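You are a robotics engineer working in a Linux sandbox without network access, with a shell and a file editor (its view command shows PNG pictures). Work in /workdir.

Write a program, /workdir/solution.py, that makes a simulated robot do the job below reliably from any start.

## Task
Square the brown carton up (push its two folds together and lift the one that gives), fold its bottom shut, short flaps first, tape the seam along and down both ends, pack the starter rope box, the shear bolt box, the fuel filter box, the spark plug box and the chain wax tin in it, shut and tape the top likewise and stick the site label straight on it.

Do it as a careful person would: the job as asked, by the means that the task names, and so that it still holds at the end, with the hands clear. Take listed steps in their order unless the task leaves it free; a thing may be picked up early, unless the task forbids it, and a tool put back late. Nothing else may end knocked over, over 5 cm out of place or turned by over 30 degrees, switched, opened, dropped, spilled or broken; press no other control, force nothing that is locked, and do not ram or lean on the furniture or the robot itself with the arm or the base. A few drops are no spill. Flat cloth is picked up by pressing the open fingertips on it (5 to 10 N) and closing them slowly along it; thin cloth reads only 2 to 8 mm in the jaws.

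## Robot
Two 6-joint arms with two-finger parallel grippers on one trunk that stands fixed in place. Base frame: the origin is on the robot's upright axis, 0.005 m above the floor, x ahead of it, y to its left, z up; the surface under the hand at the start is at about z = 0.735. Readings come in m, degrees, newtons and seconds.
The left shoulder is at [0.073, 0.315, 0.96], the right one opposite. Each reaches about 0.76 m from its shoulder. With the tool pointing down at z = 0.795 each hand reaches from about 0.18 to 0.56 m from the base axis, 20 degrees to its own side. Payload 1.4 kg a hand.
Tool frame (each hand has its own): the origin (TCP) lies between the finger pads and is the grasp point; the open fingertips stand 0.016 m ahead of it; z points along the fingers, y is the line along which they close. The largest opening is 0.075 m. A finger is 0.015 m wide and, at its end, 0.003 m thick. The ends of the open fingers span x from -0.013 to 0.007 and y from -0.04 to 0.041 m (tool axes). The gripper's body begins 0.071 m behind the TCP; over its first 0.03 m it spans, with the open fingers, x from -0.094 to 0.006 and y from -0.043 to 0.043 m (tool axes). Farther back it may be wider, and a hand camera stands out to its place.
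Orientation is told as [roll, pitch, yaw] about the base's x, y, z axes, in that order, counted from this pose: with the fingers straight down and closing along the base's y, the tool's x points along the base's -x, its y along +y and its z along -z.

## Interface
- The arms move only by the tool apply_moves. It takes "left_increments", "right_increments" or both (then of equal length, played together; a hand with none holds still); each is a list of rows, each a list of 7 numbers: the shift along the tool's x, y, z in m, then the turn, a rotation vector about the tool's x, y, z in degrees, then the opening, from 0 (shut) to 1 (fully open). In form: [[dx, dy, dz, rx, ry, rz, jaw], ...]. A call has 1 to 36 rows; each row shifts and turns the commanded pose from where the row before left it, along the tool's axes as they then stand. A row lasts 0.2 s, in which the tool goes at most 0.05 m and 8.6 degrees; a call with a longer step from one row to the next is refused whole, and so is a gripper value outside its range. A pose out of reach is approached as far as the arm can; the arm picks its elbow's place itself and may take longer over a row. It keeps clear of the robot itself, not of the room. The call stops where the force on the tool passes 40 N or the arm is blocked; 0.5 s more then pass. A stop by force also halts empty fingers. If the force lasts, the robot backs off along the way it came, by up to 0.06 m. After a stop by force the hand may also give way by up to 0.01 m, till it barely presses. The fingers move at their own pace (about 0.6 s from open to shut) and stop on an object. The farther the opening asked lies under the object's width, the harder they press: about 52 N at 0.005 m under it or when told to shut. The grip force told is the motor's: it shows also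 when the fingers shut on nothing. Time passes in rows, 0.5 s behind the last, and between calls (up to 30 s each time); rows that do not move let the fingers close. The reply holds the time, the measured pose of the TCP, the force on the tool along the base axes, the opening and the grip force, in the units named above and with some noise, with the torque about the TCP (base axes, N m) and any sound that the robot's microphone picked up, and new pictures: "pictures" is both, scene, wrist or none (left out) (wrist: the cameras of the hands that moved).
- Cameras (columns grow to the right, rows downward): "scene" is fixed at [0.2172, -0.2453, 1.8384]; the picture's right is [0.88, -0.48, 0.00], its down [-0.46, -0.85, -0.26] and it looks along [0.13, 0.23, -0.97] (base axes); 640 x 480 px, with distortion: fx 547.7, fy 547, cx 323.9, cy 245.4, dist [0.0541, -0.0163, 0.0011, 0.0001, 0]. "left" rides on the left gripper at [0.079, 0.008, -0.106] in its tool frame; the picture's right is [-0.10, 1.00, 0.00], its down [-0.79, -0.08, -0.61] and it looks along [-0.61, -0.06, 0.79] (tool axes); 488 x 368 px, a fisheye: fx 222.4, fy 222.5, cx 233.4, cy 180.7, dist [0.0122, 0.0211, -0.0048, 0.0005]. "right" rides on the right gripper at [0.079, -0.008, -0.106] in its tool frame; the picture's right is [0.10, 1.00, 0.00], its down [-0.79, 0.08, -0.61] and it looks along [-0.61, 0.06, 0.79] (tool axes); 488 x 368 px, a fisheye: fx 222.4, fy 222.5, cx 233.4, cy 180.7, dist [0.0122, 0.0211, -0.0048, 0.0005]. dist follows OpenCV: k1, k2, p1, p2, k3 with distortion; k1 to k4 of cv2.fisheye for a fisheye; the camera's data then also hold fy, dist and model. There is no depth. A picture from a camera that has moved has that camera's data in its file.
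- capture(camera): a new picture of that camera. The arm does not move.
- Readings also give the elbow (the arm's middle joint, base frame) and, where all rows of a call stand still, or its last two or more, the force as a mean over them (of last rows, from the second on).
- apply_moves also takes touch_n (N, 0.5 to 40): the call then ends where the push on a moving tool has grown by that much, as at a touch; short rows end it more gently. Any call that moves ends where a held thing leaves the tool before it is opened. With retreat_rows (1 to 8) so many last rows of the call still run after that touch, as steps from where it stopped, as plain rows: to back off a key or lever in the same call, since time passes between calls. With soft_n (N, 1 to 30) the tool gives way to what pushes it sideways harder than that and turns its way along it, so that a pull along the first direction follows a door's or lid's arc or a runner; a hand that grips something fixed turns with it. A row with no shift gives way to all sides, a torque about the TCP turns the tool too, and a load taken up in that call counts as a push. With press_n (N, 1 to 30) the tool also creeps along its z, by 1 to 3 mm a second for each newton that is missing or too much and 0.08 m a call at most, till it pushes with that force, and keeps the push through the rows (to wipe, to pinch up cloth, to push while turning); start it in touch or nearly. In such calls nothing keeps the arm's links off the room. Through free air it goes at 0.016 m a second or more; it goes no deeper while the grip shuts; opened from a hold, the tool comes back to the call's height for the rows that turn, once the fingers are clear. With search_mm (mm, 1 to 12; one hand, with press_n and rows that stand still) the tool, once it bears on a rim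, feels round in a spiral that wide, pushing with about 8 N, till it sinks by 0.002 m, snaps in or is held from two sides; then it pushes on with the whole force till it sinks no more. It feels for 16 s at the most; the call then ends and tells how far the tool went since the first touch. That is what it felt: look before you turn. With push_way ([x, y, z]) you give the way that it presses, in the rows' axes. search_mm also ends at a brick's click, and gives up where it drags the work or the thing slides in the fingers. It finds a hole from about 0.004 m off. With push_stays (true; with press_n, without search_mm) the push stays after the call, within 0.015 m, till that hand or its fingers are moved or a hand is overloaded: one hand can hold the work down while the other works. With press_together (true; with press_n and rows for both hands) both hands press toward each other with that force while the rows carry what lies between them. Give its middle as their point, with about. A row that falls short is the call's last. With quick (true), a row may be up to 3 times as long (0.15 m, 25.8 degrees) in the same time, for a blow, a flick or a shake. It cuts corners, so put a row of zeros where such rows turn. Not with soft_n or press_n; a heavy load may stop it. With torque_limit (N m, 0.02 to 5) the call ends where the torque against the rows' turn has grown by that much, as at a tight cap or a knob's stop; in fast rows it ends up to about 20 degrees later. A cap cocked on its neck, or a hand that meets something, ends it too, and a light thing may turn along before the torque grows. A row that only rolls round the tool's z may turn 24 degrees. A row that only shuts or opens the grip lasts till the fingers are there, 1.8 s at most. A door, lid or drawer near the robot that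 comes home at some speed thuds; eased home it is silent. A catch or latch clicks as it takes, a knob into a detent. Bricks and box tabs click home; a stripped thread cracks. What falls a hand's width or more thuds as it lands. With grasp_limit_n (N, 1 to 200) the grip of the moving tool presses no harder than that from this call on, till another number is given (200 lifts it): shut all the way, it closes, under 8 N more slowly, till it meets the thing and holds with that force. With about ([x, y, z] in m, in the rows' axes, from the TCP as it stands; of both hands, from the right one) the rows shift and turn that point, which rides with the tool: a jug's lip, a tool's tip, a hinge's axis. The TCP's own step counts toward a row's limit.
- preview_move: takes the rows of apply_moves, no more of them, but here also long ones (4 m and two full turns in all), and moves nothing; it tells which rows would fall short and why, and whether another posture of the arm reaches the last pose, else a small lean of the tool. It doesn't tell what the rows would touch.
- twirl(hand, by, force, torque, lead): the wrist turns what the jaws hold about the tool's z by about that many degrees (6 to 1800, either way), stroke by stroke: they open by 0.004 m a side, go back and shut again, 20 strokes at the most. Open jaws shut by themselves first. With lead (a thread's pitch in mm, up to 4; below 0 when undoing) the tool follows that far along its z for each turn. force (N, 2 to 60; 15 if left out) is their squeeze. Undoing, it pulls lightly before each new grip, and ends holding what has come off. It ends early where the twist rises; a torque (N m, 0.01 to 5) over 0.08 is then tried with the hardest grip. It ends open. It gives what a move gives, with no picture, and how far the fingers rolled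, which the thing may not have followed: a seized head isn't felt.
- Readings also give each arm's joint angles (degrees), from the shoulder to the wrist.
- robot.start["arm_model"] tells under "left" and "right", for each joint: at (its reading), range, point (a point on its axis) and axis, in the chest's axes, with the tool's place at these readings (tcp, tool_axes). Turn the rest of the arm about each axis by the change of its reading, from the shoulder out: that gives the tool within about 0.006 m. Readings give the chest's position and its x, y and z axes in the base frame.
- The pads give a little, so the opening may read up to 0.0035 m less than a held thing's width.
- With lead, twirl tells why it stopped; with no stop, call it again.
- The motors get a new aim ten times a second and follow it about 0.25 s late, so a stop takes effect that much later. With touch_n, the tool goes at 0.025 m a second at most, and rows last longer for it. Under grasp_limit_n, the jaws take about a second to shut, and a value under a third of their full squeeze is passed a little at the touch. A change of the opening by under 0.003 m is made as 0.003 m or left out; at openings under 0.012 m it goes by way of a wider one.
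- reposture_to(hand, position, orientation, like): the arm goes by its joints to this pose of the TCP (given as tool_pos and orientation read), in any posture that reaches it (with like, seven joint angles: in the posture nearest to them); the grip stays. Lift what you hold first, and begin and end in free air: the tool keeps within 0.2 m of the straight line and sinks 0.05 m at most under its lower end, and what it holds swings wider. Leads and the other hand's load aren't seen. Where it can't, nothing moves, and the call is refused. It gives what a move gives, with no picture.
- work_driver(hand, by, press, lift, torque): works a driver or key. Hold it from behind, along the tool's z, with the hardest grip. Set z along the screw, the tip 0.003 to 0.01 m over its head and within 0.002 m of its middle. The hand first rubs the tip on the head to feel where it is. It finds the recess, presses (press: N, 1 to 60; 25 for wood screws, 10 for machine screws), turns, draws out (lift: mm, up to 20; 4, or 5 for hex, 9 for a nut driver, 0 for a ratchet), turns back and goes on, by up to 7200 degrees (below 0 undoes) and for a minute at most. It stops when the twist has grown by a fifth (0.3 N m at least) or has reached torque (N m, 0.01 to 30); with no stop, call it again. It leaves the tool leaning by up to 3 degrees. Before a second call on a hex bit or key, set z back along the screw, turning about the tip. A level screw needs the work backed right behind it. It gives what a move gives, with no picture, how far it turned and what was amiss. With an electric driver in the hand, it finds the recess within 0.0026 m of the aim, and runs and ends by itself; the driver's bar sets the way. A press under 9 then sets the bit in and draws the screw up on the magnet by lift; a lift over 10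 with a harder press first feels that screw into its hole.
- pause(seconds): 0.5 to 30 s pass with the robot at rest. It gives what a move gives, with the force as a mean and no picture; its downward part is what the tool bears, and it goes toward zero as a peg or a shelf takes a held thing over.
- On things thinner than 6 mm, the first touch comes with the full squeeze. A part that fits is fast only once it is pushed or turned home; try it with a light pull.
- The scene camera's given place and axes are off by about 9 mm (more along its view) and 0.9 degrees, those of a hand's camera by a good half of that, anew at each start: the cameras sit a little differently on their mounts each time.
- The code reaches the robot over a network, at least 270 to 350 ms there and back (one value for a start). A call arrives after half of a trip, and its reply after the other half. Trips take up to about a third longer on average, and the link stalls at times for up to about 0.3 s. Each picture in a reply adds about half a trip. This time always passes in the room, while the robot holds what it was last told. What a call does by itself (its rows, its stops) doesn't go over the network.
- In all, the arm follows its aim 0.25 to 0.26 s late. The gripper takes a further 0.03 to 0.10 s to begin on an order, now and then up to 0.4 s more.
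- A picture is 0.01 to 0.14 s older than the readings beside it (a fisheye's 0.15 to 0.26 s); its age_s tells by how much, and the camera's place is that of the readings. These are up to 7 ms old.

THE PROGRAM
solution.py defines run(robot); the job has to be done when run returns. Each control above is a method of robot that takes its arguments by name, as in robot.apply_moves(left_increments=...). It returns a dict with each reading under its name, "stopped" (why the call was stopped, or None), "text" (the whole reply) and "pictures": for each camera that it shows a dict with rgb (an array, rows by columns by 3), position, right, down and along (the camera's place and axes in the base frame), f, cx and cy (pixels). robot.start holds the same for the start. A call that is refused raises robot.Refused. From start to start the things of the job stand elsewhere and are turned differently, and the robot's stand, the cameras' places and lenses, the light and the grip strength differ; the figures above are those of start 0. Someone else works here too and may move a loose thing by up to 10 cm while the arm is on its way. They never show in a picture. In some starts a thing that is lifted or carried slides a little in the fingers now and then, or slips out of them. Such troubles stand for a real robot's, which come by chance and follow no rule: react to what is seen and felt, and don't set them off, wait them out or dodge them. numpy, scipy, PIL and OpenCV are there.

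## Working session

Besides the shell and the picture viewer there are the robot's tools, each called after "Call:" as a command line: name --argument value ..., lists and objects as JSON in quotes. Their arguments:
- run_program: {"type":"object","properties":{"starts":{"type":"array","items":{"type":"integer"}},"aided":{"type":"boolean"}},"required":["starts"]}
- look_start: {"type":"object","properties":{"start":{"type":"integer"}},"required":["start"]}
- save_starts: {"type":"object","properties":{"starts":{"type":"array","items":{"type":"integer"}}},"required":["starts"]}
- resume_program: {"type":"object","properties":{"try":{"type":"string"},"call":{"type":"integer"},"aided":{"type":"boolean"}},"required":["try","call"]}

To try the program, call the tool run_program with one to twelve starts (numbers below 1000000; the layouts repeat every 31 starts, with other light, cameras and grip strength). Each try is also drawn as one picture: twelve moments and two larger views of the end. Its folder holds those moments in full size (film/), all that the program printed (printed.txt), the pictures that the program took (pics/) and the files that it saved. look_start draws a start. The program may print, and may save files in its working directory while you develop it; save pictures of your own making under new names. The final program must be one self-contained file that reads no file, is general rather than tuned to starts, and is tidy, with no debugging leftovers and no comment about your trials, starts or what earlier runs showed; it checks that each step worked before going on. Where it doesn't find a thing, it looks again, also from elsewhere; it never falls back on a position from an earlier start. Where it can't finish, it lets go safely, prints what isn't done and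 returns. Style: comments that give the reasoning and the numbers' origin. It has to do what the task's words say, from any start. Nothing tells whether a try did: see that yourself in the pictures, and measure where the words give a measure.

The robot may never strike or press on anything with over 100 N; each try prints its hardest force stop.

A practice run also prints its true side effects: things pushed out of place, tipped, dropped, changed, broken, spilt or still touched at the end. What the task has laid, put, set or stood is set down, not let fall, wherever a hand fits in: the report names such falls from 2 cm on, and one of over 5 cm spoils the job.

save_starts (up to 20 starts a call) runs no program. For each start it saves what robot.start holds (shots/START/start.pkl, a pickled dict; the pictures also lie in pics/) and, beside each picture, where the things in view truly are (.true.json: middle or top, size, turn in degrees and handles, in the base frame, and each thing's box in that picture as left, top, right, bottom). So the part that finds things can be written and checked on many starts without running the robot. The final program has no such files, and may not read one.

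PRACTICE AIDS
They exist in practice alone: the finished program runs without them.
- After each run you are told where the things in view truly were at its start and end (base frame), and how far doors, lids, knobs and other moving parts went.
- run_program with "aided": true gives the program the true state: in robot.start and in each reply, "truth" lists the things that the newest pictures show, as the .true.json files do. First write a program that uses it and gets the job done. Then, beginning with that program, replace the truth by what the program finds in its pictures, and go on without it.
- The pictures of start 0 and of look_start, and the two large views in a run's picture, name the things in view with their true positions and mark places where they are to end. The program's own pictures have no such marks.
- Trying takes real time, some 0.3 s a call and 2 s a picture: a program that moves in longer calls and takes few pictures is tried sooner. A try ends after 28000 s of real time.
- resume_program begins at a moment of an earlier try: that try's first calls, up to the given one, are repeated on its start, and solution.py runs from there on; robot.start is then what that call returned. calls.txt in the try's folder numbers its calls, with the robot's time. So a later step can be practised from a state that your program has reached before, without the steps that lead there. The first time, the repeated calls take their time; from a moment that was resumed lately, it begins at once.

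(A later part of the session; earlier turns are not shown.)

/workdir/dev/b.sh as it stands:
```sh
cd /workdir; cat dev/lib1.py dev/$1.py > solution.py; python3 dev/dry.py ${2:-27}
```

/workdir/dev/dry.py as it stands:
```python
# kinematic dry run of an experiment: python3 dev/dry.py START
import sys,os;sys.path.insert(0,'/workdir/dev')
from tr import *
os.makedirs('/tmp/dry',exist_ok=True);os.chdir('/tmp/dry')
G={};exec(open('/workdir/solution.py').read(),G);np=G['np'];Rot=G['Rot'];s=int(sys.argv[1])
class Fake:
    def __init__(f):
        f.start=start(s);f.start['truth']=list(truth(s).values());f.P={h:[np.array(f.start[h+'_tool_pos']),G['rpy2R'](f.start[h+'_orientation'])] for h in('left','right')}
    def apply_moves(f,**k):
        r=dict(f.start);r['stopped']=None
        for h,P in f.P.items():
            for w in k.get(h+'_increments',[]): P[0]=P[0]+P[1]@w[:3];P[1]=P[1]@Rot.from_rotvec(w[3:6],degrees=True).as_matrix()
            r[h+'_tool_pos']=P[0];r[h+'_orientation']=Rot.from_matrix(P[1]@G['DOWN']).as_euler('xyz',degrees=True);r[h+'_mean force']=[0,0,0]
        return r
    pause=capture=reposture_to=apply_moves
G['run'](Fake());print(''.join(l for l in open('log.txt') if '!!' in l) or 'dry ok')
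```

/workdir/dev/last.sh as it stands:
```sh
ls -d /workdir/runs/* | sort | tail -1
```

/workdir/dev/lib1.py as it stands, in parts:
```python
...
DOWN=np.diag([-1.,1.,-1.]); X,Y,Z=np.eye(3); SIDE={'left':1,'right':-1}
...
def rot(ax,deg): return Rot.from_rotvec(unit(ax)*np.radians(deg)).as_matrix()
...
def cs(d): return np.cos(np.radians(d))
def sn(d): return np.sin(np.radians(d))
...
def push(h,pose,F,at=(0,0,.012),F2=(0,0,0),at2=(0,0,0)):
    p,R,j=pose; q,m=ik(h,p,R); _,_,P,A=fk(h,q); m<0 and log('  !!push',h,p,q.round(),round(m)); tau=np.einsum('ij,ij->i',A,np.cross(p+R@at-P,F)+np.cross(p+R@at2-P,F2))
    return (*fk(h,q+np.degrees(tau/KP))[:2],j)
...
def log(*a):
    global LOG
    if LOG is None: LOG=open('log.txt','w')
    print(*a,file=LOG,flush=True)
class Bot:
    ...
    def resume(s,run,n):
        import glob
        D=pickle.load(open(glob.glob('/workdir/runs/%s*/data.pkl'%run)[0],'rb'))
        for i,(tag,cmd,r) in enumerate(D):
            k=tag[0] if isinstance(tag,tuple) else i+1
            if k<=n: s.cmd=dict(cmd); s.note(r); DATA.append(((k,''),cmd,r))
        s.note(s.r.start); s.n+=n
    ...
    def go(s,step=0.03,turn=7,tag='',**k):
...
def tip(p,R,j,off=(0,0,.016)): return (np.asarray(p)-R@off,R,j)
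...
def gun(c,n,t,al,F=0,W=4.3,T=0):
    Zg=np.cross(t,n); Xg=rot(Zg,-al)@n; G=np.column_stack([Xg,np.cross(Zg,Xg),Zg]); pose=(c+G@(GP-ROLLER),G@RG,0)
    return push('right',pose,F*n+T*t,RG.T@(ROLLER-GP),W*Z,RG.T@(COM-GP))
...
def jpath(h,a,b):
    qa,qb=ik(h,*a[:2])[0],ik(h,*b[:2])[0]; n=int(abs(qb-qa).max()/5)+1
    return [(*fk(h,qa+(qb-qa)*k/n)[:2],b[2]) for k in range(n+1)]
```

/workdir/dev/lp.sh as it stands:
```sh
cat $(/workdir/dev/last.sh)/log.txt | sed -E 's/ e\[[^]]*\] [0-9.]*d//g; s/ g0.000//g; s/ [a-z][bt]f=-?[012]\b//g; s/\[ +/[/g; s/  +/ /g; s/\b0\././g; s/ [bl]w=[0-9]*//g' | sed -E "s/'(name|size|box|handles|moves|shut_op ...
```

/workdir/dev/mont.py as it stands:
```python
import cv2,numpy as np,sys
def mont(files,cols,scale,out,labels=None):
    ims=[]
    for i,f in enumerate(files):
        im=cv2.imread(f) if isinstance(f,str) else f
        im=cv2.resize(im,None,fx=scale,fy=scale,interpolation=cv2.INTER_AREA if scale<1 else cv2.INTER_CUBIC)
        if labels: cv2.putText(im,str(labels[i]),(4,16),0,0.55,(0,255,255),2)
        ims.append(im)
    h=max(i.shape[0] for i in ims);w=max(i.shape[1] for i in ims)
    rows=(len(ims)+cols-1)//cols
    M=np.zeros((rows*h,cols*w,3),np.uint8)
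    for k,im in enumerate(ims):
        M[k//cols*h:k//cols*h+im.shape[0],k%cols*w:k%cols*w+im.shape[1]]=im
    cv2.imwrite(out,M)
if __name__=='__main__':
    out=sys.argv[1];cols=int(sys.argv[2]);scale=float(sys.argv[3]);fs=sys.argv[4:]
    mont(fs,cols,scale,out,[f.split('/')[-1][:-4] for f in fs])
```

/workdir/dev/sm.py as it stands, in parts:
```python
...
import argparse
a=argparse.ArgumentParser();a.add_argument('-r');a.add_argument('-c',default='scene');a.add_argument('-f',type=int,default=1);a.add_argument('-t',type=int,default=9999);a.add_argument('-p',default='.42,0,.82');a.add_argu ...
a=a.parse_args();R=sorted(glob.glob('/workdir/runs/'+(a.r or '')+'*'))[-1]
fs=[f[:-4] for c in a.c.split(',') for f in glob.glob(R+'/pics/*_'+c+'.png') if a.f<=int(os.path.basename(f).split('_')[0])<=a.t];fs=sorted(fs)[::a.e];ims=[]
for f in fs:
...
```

```bash
cd /workdir && dev/lp.sh | sed 's/lbf=95 rbf=90//'
```

```text
#69 jump t=163 left [.001 -.002 -.003]
#70 jump t=164 right [.001 -.001 -.007]
#71 t=167 |l p[.427 .079 .973] F[-2 0 0] |r p[.507 -.176 .979] F[-6 0 -3] 
#72 R-10 t=169 |l p[.44 .037 .974] F[-4 2 -1] |r p[.494 -.137 .979] F[3 0 1]  rw=87 in=[.475, -.048, .905] -161.0
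#73 R10 t=171 |l p[.442 .035 .976] F[-5 5 -1] |r p[.488 -.119 .978] F[3 -3 4] bbf=10 fbf=5  rw=87 in=[.474, -.044, .905] -161.0
#74 R35 t=173 |l p[.443 .036 .976] F[-2 4 1] |r p[.487 -.113 .967] F[6 -4 4] bbf=14 fbf=8  rw=87 in=[.473, -.041, .905] -161.0
#75 R60 t=175 |l p[.442 .04 .973] F[-2 4 0] |r p[.488 -.111 .947] F[5 -5 6] bbf=16 fbf=10  rw=87 in=[.471, -.035, .905] -162.0
#76 R88 t=178 |l p[.442 .048 .968] F[-1 4 0] |r p[.485 -.117 .919] F[1 -4 8] bbf=9 fbf=8  rw=87 in=[.469, -.03, .905] -162.0
#77 t=180 |l p[.435 .061 .977] F[-5 5 -3] 
#78 L-10 t=181 |l p[.438 .053 .979] F[-2 5 0] |r p[.463 -.11 .889] F[5 -3 4] bbf=10 fbf=10  rw=87 in=[.462, -.018, .906] -167.0
#79 L10 t=183 |l p[.45 .034 .982] F[0 5 2] |r p[.462 -.108 .889] F[4 -6 3] bbf=9 fbf=27  rw=87 in=[.462, -.018, .905] -167.0
#80 L35 t=185 |l p[.454 .015 .968] F[-6 9 1] |r p[.462 -.109 .889] F[4 -5 2] bbf=9 fbf=49  rw=87 in=[.462, -.018, .905] -167.0
#81 L60 t=187 |l p[.457 .004 .94 ] F[4 1 8] |r p[.463 -.109 .889] F[3 -4 3] bbf=9 fbf=83  rw=87 in=[.462, -.018, .905] -167.0
#82 L88 t=190 |l p[.455 .004 .932] F[-2 5 16] |r p[.464 -.114 .888] F[2 -4 4] bbf=10 btf=3 fbf=90  rw=87 in=[.463, -.023, .905] -167.0
#83 rel t=195 |r p[.485 -.21 .971] F[1 1 0] bbf=3 fbf=90 lbf=95 rbf=91 rw=87 in=[.464, -.022, .905] -167.0
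#84 above t=199 |r p[.506 -.321 .849] F[0 0 2] g0.052 
#85 down t=201 |r p[.507 -.322 .764] F[0 0 2] g0.052 
#86 shut t=202 |r p[.507 -.323 .764] F[0 -1 2] g0.022 
#87 over t=209 |r p[.405 -.095 1.148] F[2 -1 -2] g0.022 bbf=3 fbf=90 lbf=95 rbf=91 rw=87 in=[.464, -.022, .905] -167.0
{'centre': [.455, -.083, 1.128], 'yaw': 15.0, 'tilt': 88, 'foot_top_z': [.986, 1.271], }
{'centre': [.475, -.099, .861], 'axis': [.0, .0, 1.0], 'pivot': [.367, -.122, .861], 'now': 92.6, }
{'centre': [.569, .002, .861], 'axis': [.0, .0, 1.0], 'pivot': [.582, -.072, .861], 'now': 87.4, }
{'centre': [.352, -.049, .861], 'axis': [.0, .0, 1.0], 'pivot': [.339, .026, .861], 'now': 87.4, }
```

```bash
cd /workdir && cat > dev/e14.py <<'EOF'
def run(robot):
    b=Bot(robot); b.resume('026',83); z0=.734
    t=-rot(Z,13)@X; w=rot(Z,13)@Y; c=np.array([.4605,-.0235,z0+.1775])
    def H(h,a,r,pitch=45,fh=0,fv=0,along=0):
        s=SIDE[h]; i=-s*w; e=sn(a)*i+cs(a)*Z; n=cs(a)*i-sn(a)*Z
        return push(h,tip(c+along*t-.075*i+r*e-.004*n,rot(Z,-s*70)@rot(Y,-pitch)@DOWN,0,(.0,0,.016)),fh*i-fv*Z,(0,0,.016))
    b.go(left=H('left',85,.04,62,0,9),right=H('right',-40,.07,28),pictures='scene')
    P=((-5,.055,28,4,0),(15,.06,28,8,1),(35,.06,28,7,3),(60,.055,35,4,6),(88,.048,50,0,9))
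    for a,r,p,fh,fv in P: b.go(right=H('right',a,r,p,fh,fv),left=H('left',85,.04,62,fh*.8,10),step=.008,tag='R%d'%a,pictures='scene')
    b.go(right=[H('right',a,.055) for a in (70,40,10)]+[H('right',-50,.09,along=.03)],step=.01,tag='rel',pictures='scene')
    G=rot(Z,11); o=np.array([.55,-.296,.763]); p=o+G@GP; R=G@RG
    b.go(right=[(p+.22*Z,R,.7),(p+.08*Z,R,.7)],tag='above')
    b.go(right=(p-.004*Z,R,.7),step=.015,tag='down')
    b.go(right=(None,None,0),tag='shut')
    s=c+.016*Z-.06*t
    b.go(right=jpath('right',(p+.34*Z-.08*X,R,0),gun(s+.08*Z-.02*w,-Z,t,-55)),tag='over',pictures='both'); log(b.T['red tape gun'])
    b.go(right=[gun(s+.02*Z-.01*w,-Z,t,-55,3),gun(s,-Z,t,-55,6),gun(s,-Z,t,-55,10)],left=(None,None,None),step=.008,tag='press',pictures='both'); log(b.T['red tape gun'])
    b.go(right=[gun(s+.05*t,-Z,t,-55,10,T=2)],left=(None,None,None),step=.006,tag='pull',pictures='both'); log(b.T['red tape gun'])
    b.go(right=[gun(s+.11*t,-Z,t,-55,10,T=2)],left=(None,None,None),step=.006,tag='pull',pictures='both'); log(b.T['red tape gun'])
EOF
dev/b.sh e14
```

```text
dry ok
```

Call:
resume_program --try "026_start27" --call 83 --aided true

```text
start 27: the program ran to its end; ended at 241 s after 14 calls; force stops 0; side effects: sp plug on the floor; sp carton front bottom is still touched; sp gun is still touched; picture: runs/027_start27/film.png
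truly, at the start (base frame, m): brown carton middle [0.522, 0.052, 0.736], turned -84.0 degrees; starter rope box middle [0.53, 0.295, 0.746], turned -68.0 degrees; brown carton inside top [0.478, 0.047, 0.813], turned -84.0 degrees; shear bolt box middle [0.501, 0.492, 0.749], turned 57.0 degrees; fuel filter box middle [0.413, 0.349, 0.753], turned -27.0 degrees; spark plug box middle [0.375, 0.026, 0.747], turned 103.0 degrees; chain wax tin middle [0.483, -0.448, 0.752], turned -67.0 degrees; site label middle [0.669, 0.297, 0.809], turned -93.0 degrees; red tape gun middle [0.55, -0.296, 0.763], turned 11.0 degrees; brown carton right bottom flap middle [0.457, -0.141, 0.739], turned to -0.0 degrees (shut 90.0, open 0.0); brown carton back bottom flap middle [0.449, -0.106, 0.745], turned to 0.0 degrees (shut 90.0, open 0.0); brown carton right wall middle [0.542, -0.132, 0.739], turned to 2.0 degrees (shut 90.0, open 0.0); brown carton back wall middle [0.538, -0.097, 0.745], turned to 178.0 degrees (shut 90.0, open 0.0)
truly, at the end (base frame, m): brown carton middle [0.437, 0.086, 0.857], turned -167.0 degrees; starter rope box middle [0.517, 0.29, 0.746], turned -69.0 degrees; brown carton inside top [0.453, 0.013, 0.903], turned -167.0 degrees; shear bolt box middle [0.501, 0.492, 0.749], turned 57.0 degrees; fuel filter box middle [0.413, 0.349, 0.753], turned -27.0 degrees; spark plug box middle [0.297, 0.184, 0.007], turned 50.0 degrees; chain wax tin middle [0.483, -0.448, 0.752], turned -67.0 degrees; site label middle [0.669, 0.297, 0.809], turned -93.0 degrees; brown carton front bottom flap middle [0.445, 0.05, 0.908], turned to 90.4 degrees (shut 90.0, open 0.0); brown carton right bottom flap middle [0.378, -0.006, 0.905], turned to 91.2 degrees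 (shut 90.0, open 0.0); red tape gun middle [0.337, -0.055, 1.089], turned 10.0 degrees; brown carton back bottom flap middle [0.461, -0.053, 0.948], turned to 15.1 degrees (shut 90.0, open 0.0); brown carton left bottom flap middle [0.522, 0.03, 0.902], turned to 95.3 degrees (shut 90.0, open 0.0); brown carton back wall middle [0.464, -0.065, 0.861], turned to 92.6 degrees (shut 90.0, open 0.0); brown carton right wall middle [0.341, -0.014, 0.859], turned to 87.4 degrees (shut 90.0, open 0.0); brown carton left wall middle [0.559, 0.035, 0.859], turned to 87.4 degrees (shut 90.0, open 0.0)
truly, parts that move: brown carton right bottom flap turns from 90 (shut) to 0 (open) degrees: -0 at the start, -0 to 91.2 on the way, 91.2 at the end; brown carton back bottom flap turns from 90 (shut) to 0 (open) degrees: 0 at the start, -1.3 to 16.2 on the way, 15.1 at the end; brown carton right wall turns from 90 (shut) to 0 (open) degrees: 2 at the start, 2 to 88.2 on the way, 87.4 at the end; brown carton back wall turns from 90 (shut) to 0 (open) degrees: 178 at the start, 91.8 to 178 on the way, 92.6 at the end; brown carton right top flap turns from 90 (shut) to 0 (open) degrees: 0 at the start, 0 to 0 on the way, 0 at the end; brown carton front bottom flap turns from 90 (shut) to 0 (open) degrees: 1 at the start, 1 to 90.4 on the way, 90.4 at the end; brown carton back top flap turns from 90 (shut) to 0 (open) degrees: 1.2 at the start, -2.7 to 3.3 on the way, -0.6 at the end; brown carton left bottom flap turns from 90 (shut) to 0 (open) degrees: 95.4 at the start, 95.3 to 95.4 on the way, 95.3 at the end
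```

```bash
cd /workdir && dev/lp.sh | sed 's/lbf=95 rbf=9.//'; sed -i "s/fs=sorted(fs)\[::a.e\]/fs=sorted(fs)[::a.e][-a.l:]/; s/a.add_argument('-o'/a.add_argument('-l',type=int,default=99);a.add_argument('-o'/" dev/sm.py; python3 dev/sm.py -p .45,-.05,.9 -w .5 -s 400 -n 3 -l 9 -c scene,left,right
```

```text
#84 t=197 |l p[.451 .02 .931] F[2 -1 10] |r p[.486 -.151 .978] F[-5 -1 -3] bbf=3 fbf=90  rw=87 in=[.464, -.022, .905] -167.0
#85 R-5 t=200 |l p[.447 .017 .931] F[1 0 9] |r p[.469 -.1 .983] F[-3 -3 -2] bbf=5 fbf=90 ftf=3  rw=87 in=[.462, -.016, .905] -167.0
#86 R15 t=202 |l p[.443 .012 .932] F[-1 1 9] |r p[.459 -.068 .988] F[-3 -4 -1] bbf=7 fbf=90 ftf=14  rw=87 in=[.455, .009, .907] -167.0
#87 R35 t=203 |l p[.442 .013 .93 ] F[0 2 9] |r p[.457 -.061 .982] F[2 -4 3] bbf=13 fbf=90 ftf=17  rw=87 in=[.454, .011, .904] -167.0
#88 R60 t=206 |l p[.442 .017 .928] F[0 1 9] |r p[.457 -.071 .94 ] F[4 -4 5] bbf=13 fbf=90 ftf=18  rw=87 in=[.453, .012, .903] -167.0
#89 R88 t=208 |l p[.442 .018 .927] F[-1 0 10] |r p[.456 -.078 .918] F[-1 -4 12] bbf=4 fbf=90  rw=87 in=[.453, .012, .903] -167.0
#90 rel t=214 |r p[.464 -.182 .975] F[2 0 2] bbf=3 fbf=90 ftf=18  rw=87 in=[.453, .012, .903] -167.0
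#91 above t=218 |r p[.505 -.322 .849] F[1 0 2] g0.052 
#92 down t=220 |r p[.507 -.322 .764] F[0 -1 2] g0.052 
#93 shut t=221 |r p[.507 -.322 .764] F[0 1 1] g0.022 
#94 over t=228 |r p[.393 -.06 1.146] F[0 1 -4] g0.022 bbf=3 fbf=90  rw=87 in=[.453, .012, .903] -167.0
{'centre': [.444, -.053, 1.125], 'yaw': 9.0, 'tilt': 88, 'foot_top_z': [.982, 1.269], }
#95 press t=234 |l p[.442 .019 .927] F[0 -2 9] |r p[.39 -.04 1.096] F[-1 -2 9] g0.022 bbf=15 fbf=90  rw=87 in=[.453, .013, .903] -167.0
{'centre': [.444, -.031, 1.094], 'yaw': 10.0, 'tilt': 88, 'foot_top_z': [.977, 1.211], }
#96 pull t=237 |l p[.442 .019 .927] F[0 -2 10] |r p[.341 -.05 1.09 ] F[2 0 8] g0.023 bbf=15 fbf=90  rw=87 in=[.453, .013, .903] -167.0
{'centre': [.396, -.041, 1.089], 'yaw': 10.0, 'tilt': 88, 'foot_top_z': [.978, 1.2], }
#97 pull t=241 |l p[.442 .019 .927] F[-1 -2 9] |r p[.283 -.063 1.087] F[2 -1 8] g0.023 bbf=15 fbf=90  rw=87 in=[.453, .013, .903] -167.0
{'centre': [.337, -.055, 1.089], 'yaw': 10.0, 'tilt': 89, 'foot_top_z': [.978, 1.2], }
```

View /workdir/v/a.png

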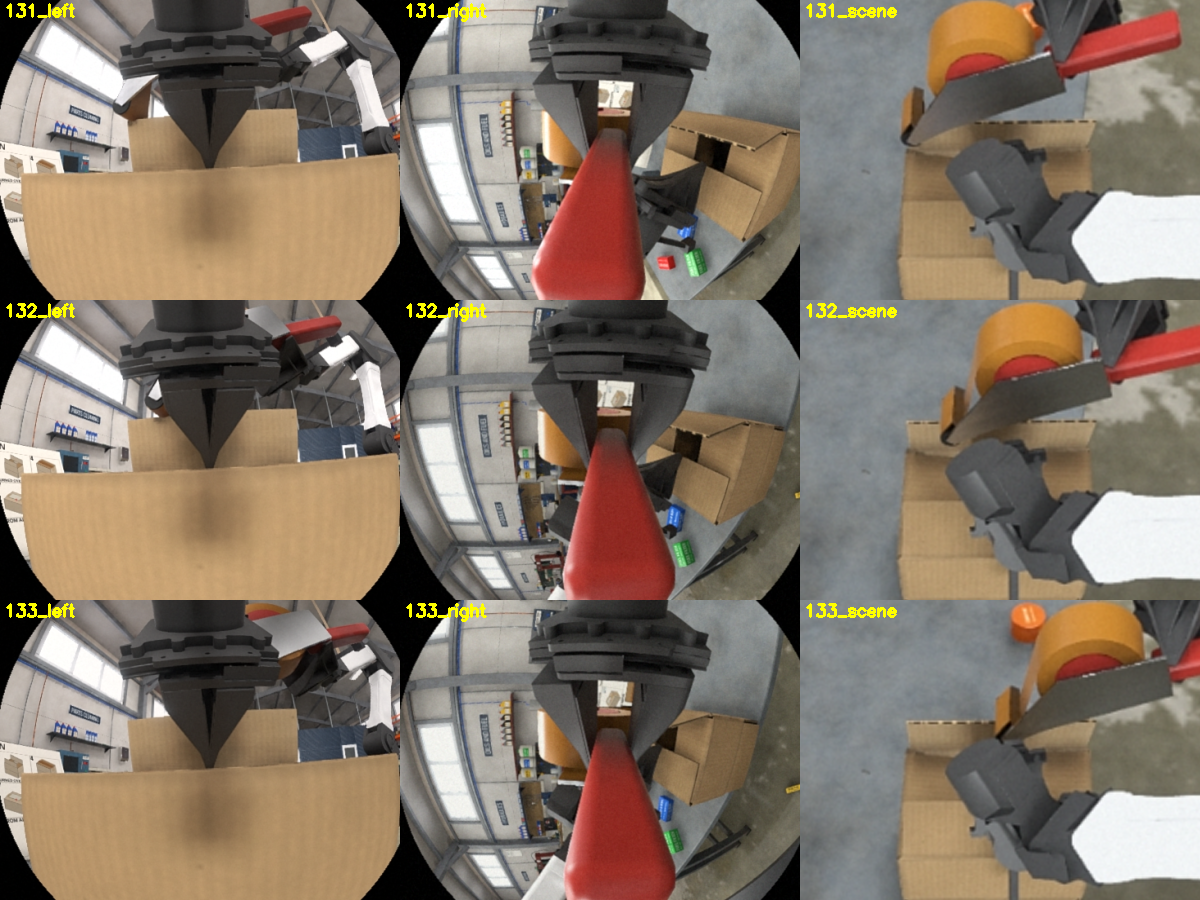

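```bash
cd /workdir; ls dev runs
```

```text
dev:
b.sh
cam.py
dry.py
e1.py
e10.py
e11.py
e12.py
e13.py
e14.py
e2.py
e3.py
e4.py
e5.py
e6.py
e7.py
e8.py
e9.py
kfit.py
last.sh
lg.sh
lib0.py
lib1.py
lp.sh
mont.py
sm.py
tr.py

runs:
003_start0
004_start21
005_start0
006_start21
007_start25
008_start25
009_start25
010_start25
011_start27
012_start27
013_start27
014_start27
015_start27
016_start27
017_start27
018_start27
019_start27
020_start27
021_start27
022_start27
023_start27
024_start27
025_start27
026_start27
027_start27
```

```bash
cd /workdir; cat dev/lib1.py; cat dev/b.sh dev/lp.sh; cat dev/sm.py
```

```text
import time, pickle
import numpy as np, cv2
from scipy.spatial.transform import Rotation as Rot
np.set_printoptions(precision=3,suppress=True,linewidth=200)
DOWN=np.diag([-1.,1.,-1.]); X,Y,Z=np.eye(3); SIDE={'left':1,'right':-1}
def rpy2R(o): return Rot.from_euler('xyz',o,degrees=True).as_matrix()@DOWN
def unit(v): v=np.asarray(v,float); return v/np.linalg.norm(v)
def rot(ax,deg): return Rot.from_rotvec(unit(ax)*np.radians(deg)).as_matrix()
def frame(z,x):
    z=unit(z); x=np.asarray(x,float); x=unit(x-z*(x@z)); return np.column_stack([x,np.cross(z,x),z])
def cs(d): return np.cos(np.radians(d))
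def sn(d): return np.sin(np.radians(d))
def ik(h,p,R):
    w=np.asarray(p)-R@[.044,0,.1664]-[.06,.3*SIDE[h],.96]; phi=np.degrees(np.arctan2(w[1],w[0]))
    M=rot(Z,-phi)@R; th=np.degrees(np.arctan2(M[0,2],M[2,2]))%360; a=np.degrees(np.arcsin(-M[1,2])); b=np.degrees(np.arctan2(M[1,0],M[1,1]))
    r=np.hypot(w[0],w[1])-.02-.0738*sn(th); z=w[2]-.0738*cs(th); d=np.hypot(r,z)
    e=np.degrees(np.arccos(np.clip((d*d-.264**2-.2522**2)/(2*.264*.2522),-1,1)))
    q2=np.degrees(np.arctan2(r,z)-np.arctan2(.2522*sn(e),.264+.2522*cs(e))); q4=e+13.76; s=-SIDE[h]
    q=np.array([s*phi,q2,q4,th-q2-q4,90+s*a,s*b])
    m=np.minimum(q-[-148,-88,2,-88,2,-118],[173,118,175,88,178,118]-q); m[2]=min(m[2],(.5162-d)*1000)
    return q,m.min()
def fk(h,q):
    s=-SIDE[h]; R=rot(Z,s*q[0]); o=np.array([.06,.3*SIDE[h],.96]); P=[o]; A=[s*Z]; p=o+R@[.02,0,0]; th=0
    for a,l in((q[1],.264),(q[2]-13.76,.2522),(q[3]+13.76,.0738)):
        P.append(p); A.append(R@Y); th+=a; p=p+R@[l*sn(th),0,l*cs(th)]
    R=R@rot(Y,th); P+=[p,p]; A.append(s*R@X); R=R@rot(X,s*(q[4]-90)); A.append(s*R@Z); R=R@rot(Z,s*q[5])
    return p+R@[.044,0,.1664],R,np.array(P),np.array(A)
KP=np.array([80,80,80,10,10,10.])
def push(h,pose,F,at=(0,0,.012),F2=(0,0,0),at2=(0,0,0)):
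    p,R,j=pose; q,m=ik(h,p,R); _,_,P,A=fk(h,q); m<0 and log('  !!push',h,p,q.round(),round(m)); tau=np.einsum('ij,ij->i',A,np.cross(p+R@at-P,F)+np.cross(p+R@at2-P,F2))
    return (*fk(h,q+np.degrees(tau/KP))[:2],j)
DATA=[]
LOG=None
def log(*a):
    global LOG
    if LOG is None: LOG=open('log.txt','w')
    print(*a,file=LOG,flush=True)
class Bot:
    def __init__(s,robot):
        s.r=robot; s.last=robot.start; s.cmd={}; s.T={}; s.n=0
        if 'left_tool_pos' not in s.last: s.last=robot.pause(seconds=.5); s.n+=1
        for h in SIDE: s.cmd[h]=(*s.pose(h),min(1,s.last[h+'_finger_gap']/0.075) if s.last[h+'_gripper_force']<5 else 0)
        s.note(robot.start)
    def resume(s,run,n):
        import glob
        D=pickle.load(open(glob.glob('/workdir/runs/%s*/data.pkl'%run)[0],'rb'))
        for i,(tag,cmd,r) in enumerate(D):
            k=tag[0] if isinstance(tag,tuple) else i+1
            if k<=n: s.cmd=dict(cmd); s.note(r); DATA.append(((k,''),cmd,r))
        s.note(s.r.start); s.n+=n
    def note(s,r):
        s.seen={t['name'].replace('brown carton ',''):t for t in r.get('truth',[])}; s.T.update(s.seen)
    def pose(s,h): return np.array(s.last[h+'_tool_pos']),rpy2R(s.last[h+'_orientation'])
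    def angles(s): return ' '.join('%s=%d'%(''.join(w[0] for w in n.split()),t['now']) for n,t in sorted(s.seen.items()) if 'now' in t)+' in=%s %s'%(s.T['inside']['top'],s.T['inside']['yaw']) if s.T else ''
    def jump(s,h,p,R):
        s.last=s.r.reposture_to(hand=h,position=[float(x) for x in p],orientation=[float(x) for x in Rot.from_matrix(R@DOWN).as_euler('xyz',degrees=True)]); s.n+=1; s.cmd[h]=(np.array(p),R,s.cmd[h][2]); log('#%d jump t=%.0f'%(s.n,s.last['t']),h,s.pose(h)[0]-p)
    def look(s,c='scene'):
        r=s.r.capture(camera=c); s.n+=1; s.note(r); log('  #%d look'%s.n,c,s.angles()); return r['pictures'][c]
    def go(s,step=0.03,turn=7,tag='',**k):
        W={h:k.pop(h) for h in SIDE if h in k}; W={h:(w if isinstance(w,list) else [w]) for h,w in W.items()}
        rows={h:[] for h in W}; poses={h:[] for h in W}; cur=dict(s.cmd)
        for i in range(max(map(len,W.values()))):
            T={h:tuple(c if x is None else x for x,c in zip(w[min(i,len(w)-1)],cur[h])) for h,w in W.items()}; n=1
            for h,(p,R,j) in T.items():
                n=max(n,int(np.ceil(np.linalg.norm(p-cur[h][0])/step)),int(np.ceil(np.degrees(Rot.from_matrix(cur[h][1].T@R).magnitude())/turn)))
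            for h,(p,R,j) in T.items():
                p=np.array(p,float); p0,Rc,_=cur[h]; rv=Rot.from_matrix(Rc.T@R).as_rotvec()/n
                for m in range(n):
                    rows[h].append([float(x) for x in [*(Rc.T@(p-p0)/n),*np.degrees(rv),j]]); Rc=Rc@Rot.from_rotvec(rv).as_matrix()
                    poses[h].append((p0+(p-p0)*(m+1)/n,Rc,j))
                cur[h]=(p,R,j)
        for h in W:
            ms=[ik(h,p,R) for p,R,j in poses[h]]; i=int(np.argmin([m[1] for m in ms]))
            if ms[i][1]<1: log('  !!IK',h,tag,i,len(ms),poses[h][i][0],ms[i][0].round(),round(ms[i][1]))
        N=len(rows[h])
        for a in range(0,N,36):
            e=min(N,a+36); kk=dict(k)
            if e<N: kk.pop('pictures',None)
            s.last=s.r.apply_moves(**{h+'_increments':rows[h][a:e] for h in W},**kk); s.n+=1
            sh=[int(v.split()[1].strip(',')) for n,v in s.last.items() if 'out of reach' in n]
            for h in W: s.cmd[h]=poses[h][(a+min(sh) if sh else e)-1]
            if s.last['stopped'] or sh: break
        s.note(s.last); DATA.append(((s.n,tag),dict(s.cmd),{a:v for a,v in s.last.items() if a not in('pictures','text')})); pickle.dump(DATA,open('data.pkl','wb'))
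        txt='#%d %s t=%.0f'%(s.n,tag,s.last['t'])
        for h in W:
            p,R=s.pose(h); txt+=' |%s p%s e%s %.1fd F%s g%.3f'%(h[0],p,((p-s.cmd[h][0])*1000).round().astype(int),np.degrees(Rot.from_matrix(R@s.cmd[h][1].T).magnitude()),np.round(s.last[h+'_force']).astype(int),s.last[h+'_finger_gap'])
        odd={a:v for a,v in s.last.items() if not a.startswith(('left_','right_','chest','left joints','right joints')) and a not in('t','text','truth','pictures','stops so far') and not a.startswith('stopped ') and v}
        log(txt,odd or '',s.angles() if 'pictures' in k else '')
        if s.last['stopped']:
            for h in W: s.cmd[h]=(*s.pose(h),s.cmd[h][2])
        return s.last
def tip(p,R,j,off=(0,0,.016)): return (np.asarray(p)-R@off,R,j)
ROLLER=np.array([.142,-.051,0]); GP=np.array([-.05,-.0176,0]); BETA=36; RG=rot(Y,-BETA)@DOWN; COM=np.array([.015,-.005,0])
def gun(c,n,t,al,F=0,W=4.3,T=0):
    Zg=np.cross(t,n); Xg=rot(Zg,-al)@n; G=np.column_stack([Xg,np.cross(Zg,Xg),Zg]); pose=(c+G@(GP-ROLLER),G@RG,0)
    return push('right',pose,F*n+T*t,RG.T@(ROLLER-GP),W*Z,RG.T@(COM-GP))
def camat(h,pos,target,up,low=0):
    s=SIDE[h]; a=unit([-.61,-.06*s,.79]); C=frame(a,[-.79,-.08*s,-.61])@rot(Y,-low); R=frame(np.array(target)-pos,up)@C.T
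    return (np.array(pos)-R@[.079,.008*s,-.106],R,1)
def jpath(h,a,b):
    qa,qb=ik(h,*a[:2])[0],ik(h,*b[:2])[0]; n=int(abs(qb-qa).max()/5)+1
    return [(*fk(h,qa+(qb-qa)*k/n)[:2],b[2]) for k in range(n+1)]
cd /workdir; cat dev/lib1.py dev/$1.py > solution.py; python3 dev/dry.py ${2:-27}
cat $(/workdir/dev/last.sh)/log.txt | sed -E 's/ e\[[^]]*\] [0-9.]*d//g; s/ g0.000//g; s/ [a-z][bt]f=-?[012]\b//g; s/\[ +/[/g; s/  +/ /g; s/\b0\././g; s/ [bl]w=[0-9]*//g' | sed -E "s/'(name|size|box|handles|moves|shut_open)': ('[^']*'|\[+[^]]*\]+),? ?//g"
# montage of the scene pictures of a run, cropped round a base-frame point
import sys,glob,os;sys.path.insert(0,'/workdir/dev')
from cam import *
from mont import mont
import argparse
a=argparse.ArgumentParser();a.add_argument('-r');a.add_argument('-c',default='scene');a.add_argument('-f',type=int,default=1);a.add_argument('-t',type=int,default=9999);a.add_argument('-p',default='.42,0,.82');a.add_argument('-w',type=float,default=.62);a.add_argument('-n',type=int,default=4);a.add_argument('-s',type=int,default=380);a.add_argument('-e',type=int,default=1);a.add_argument('-l',type=int,default=99);a.add_argument('-o',default='a')
a=a.parse_args();R=sorted(glob.glob('/workdir/runs/'+(a.r or '')+'*'))[-1]
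fs=[f[:-4] for c in a.c.split(',') for f in glob.glob(R+'/pics/*_'+c+'.png') if a.f<=int(os.path.basename(f).split('_')[0])<=a.t];fs=sorted(fs)[::a.e][-a.l:];ims=[]
for f in fs:
    c=load(f);im=c['rgb'][...,::-1]
    if 'scene' in f:
        P=np.array(eval(a.p));uv=proj(c,P);w=a.w*c['f']/np.linalg.norm(P-c['position']);k=a.s/w
        im=cv2.warpAffine(im,np.array([[k,0,a.s/2-k*uv[0]],[0,k,a.s*.375-k*uv[1]]]),(a.s,int(a.s*.75)),flags=cv2.INTER_CUBIC)
    else: im=cv2.resize(im[::-1,::-1],(a.s,int(a.s*.75)),interpolation=cv2.INTER_AREA if a.s<488 else cv2.INTER_CUBIC)
    ims.append(im)
mont(ims,a.n,1,'/workdir/v/%s.png'%a.o,[os.path.basename(f) for f in fs])
```

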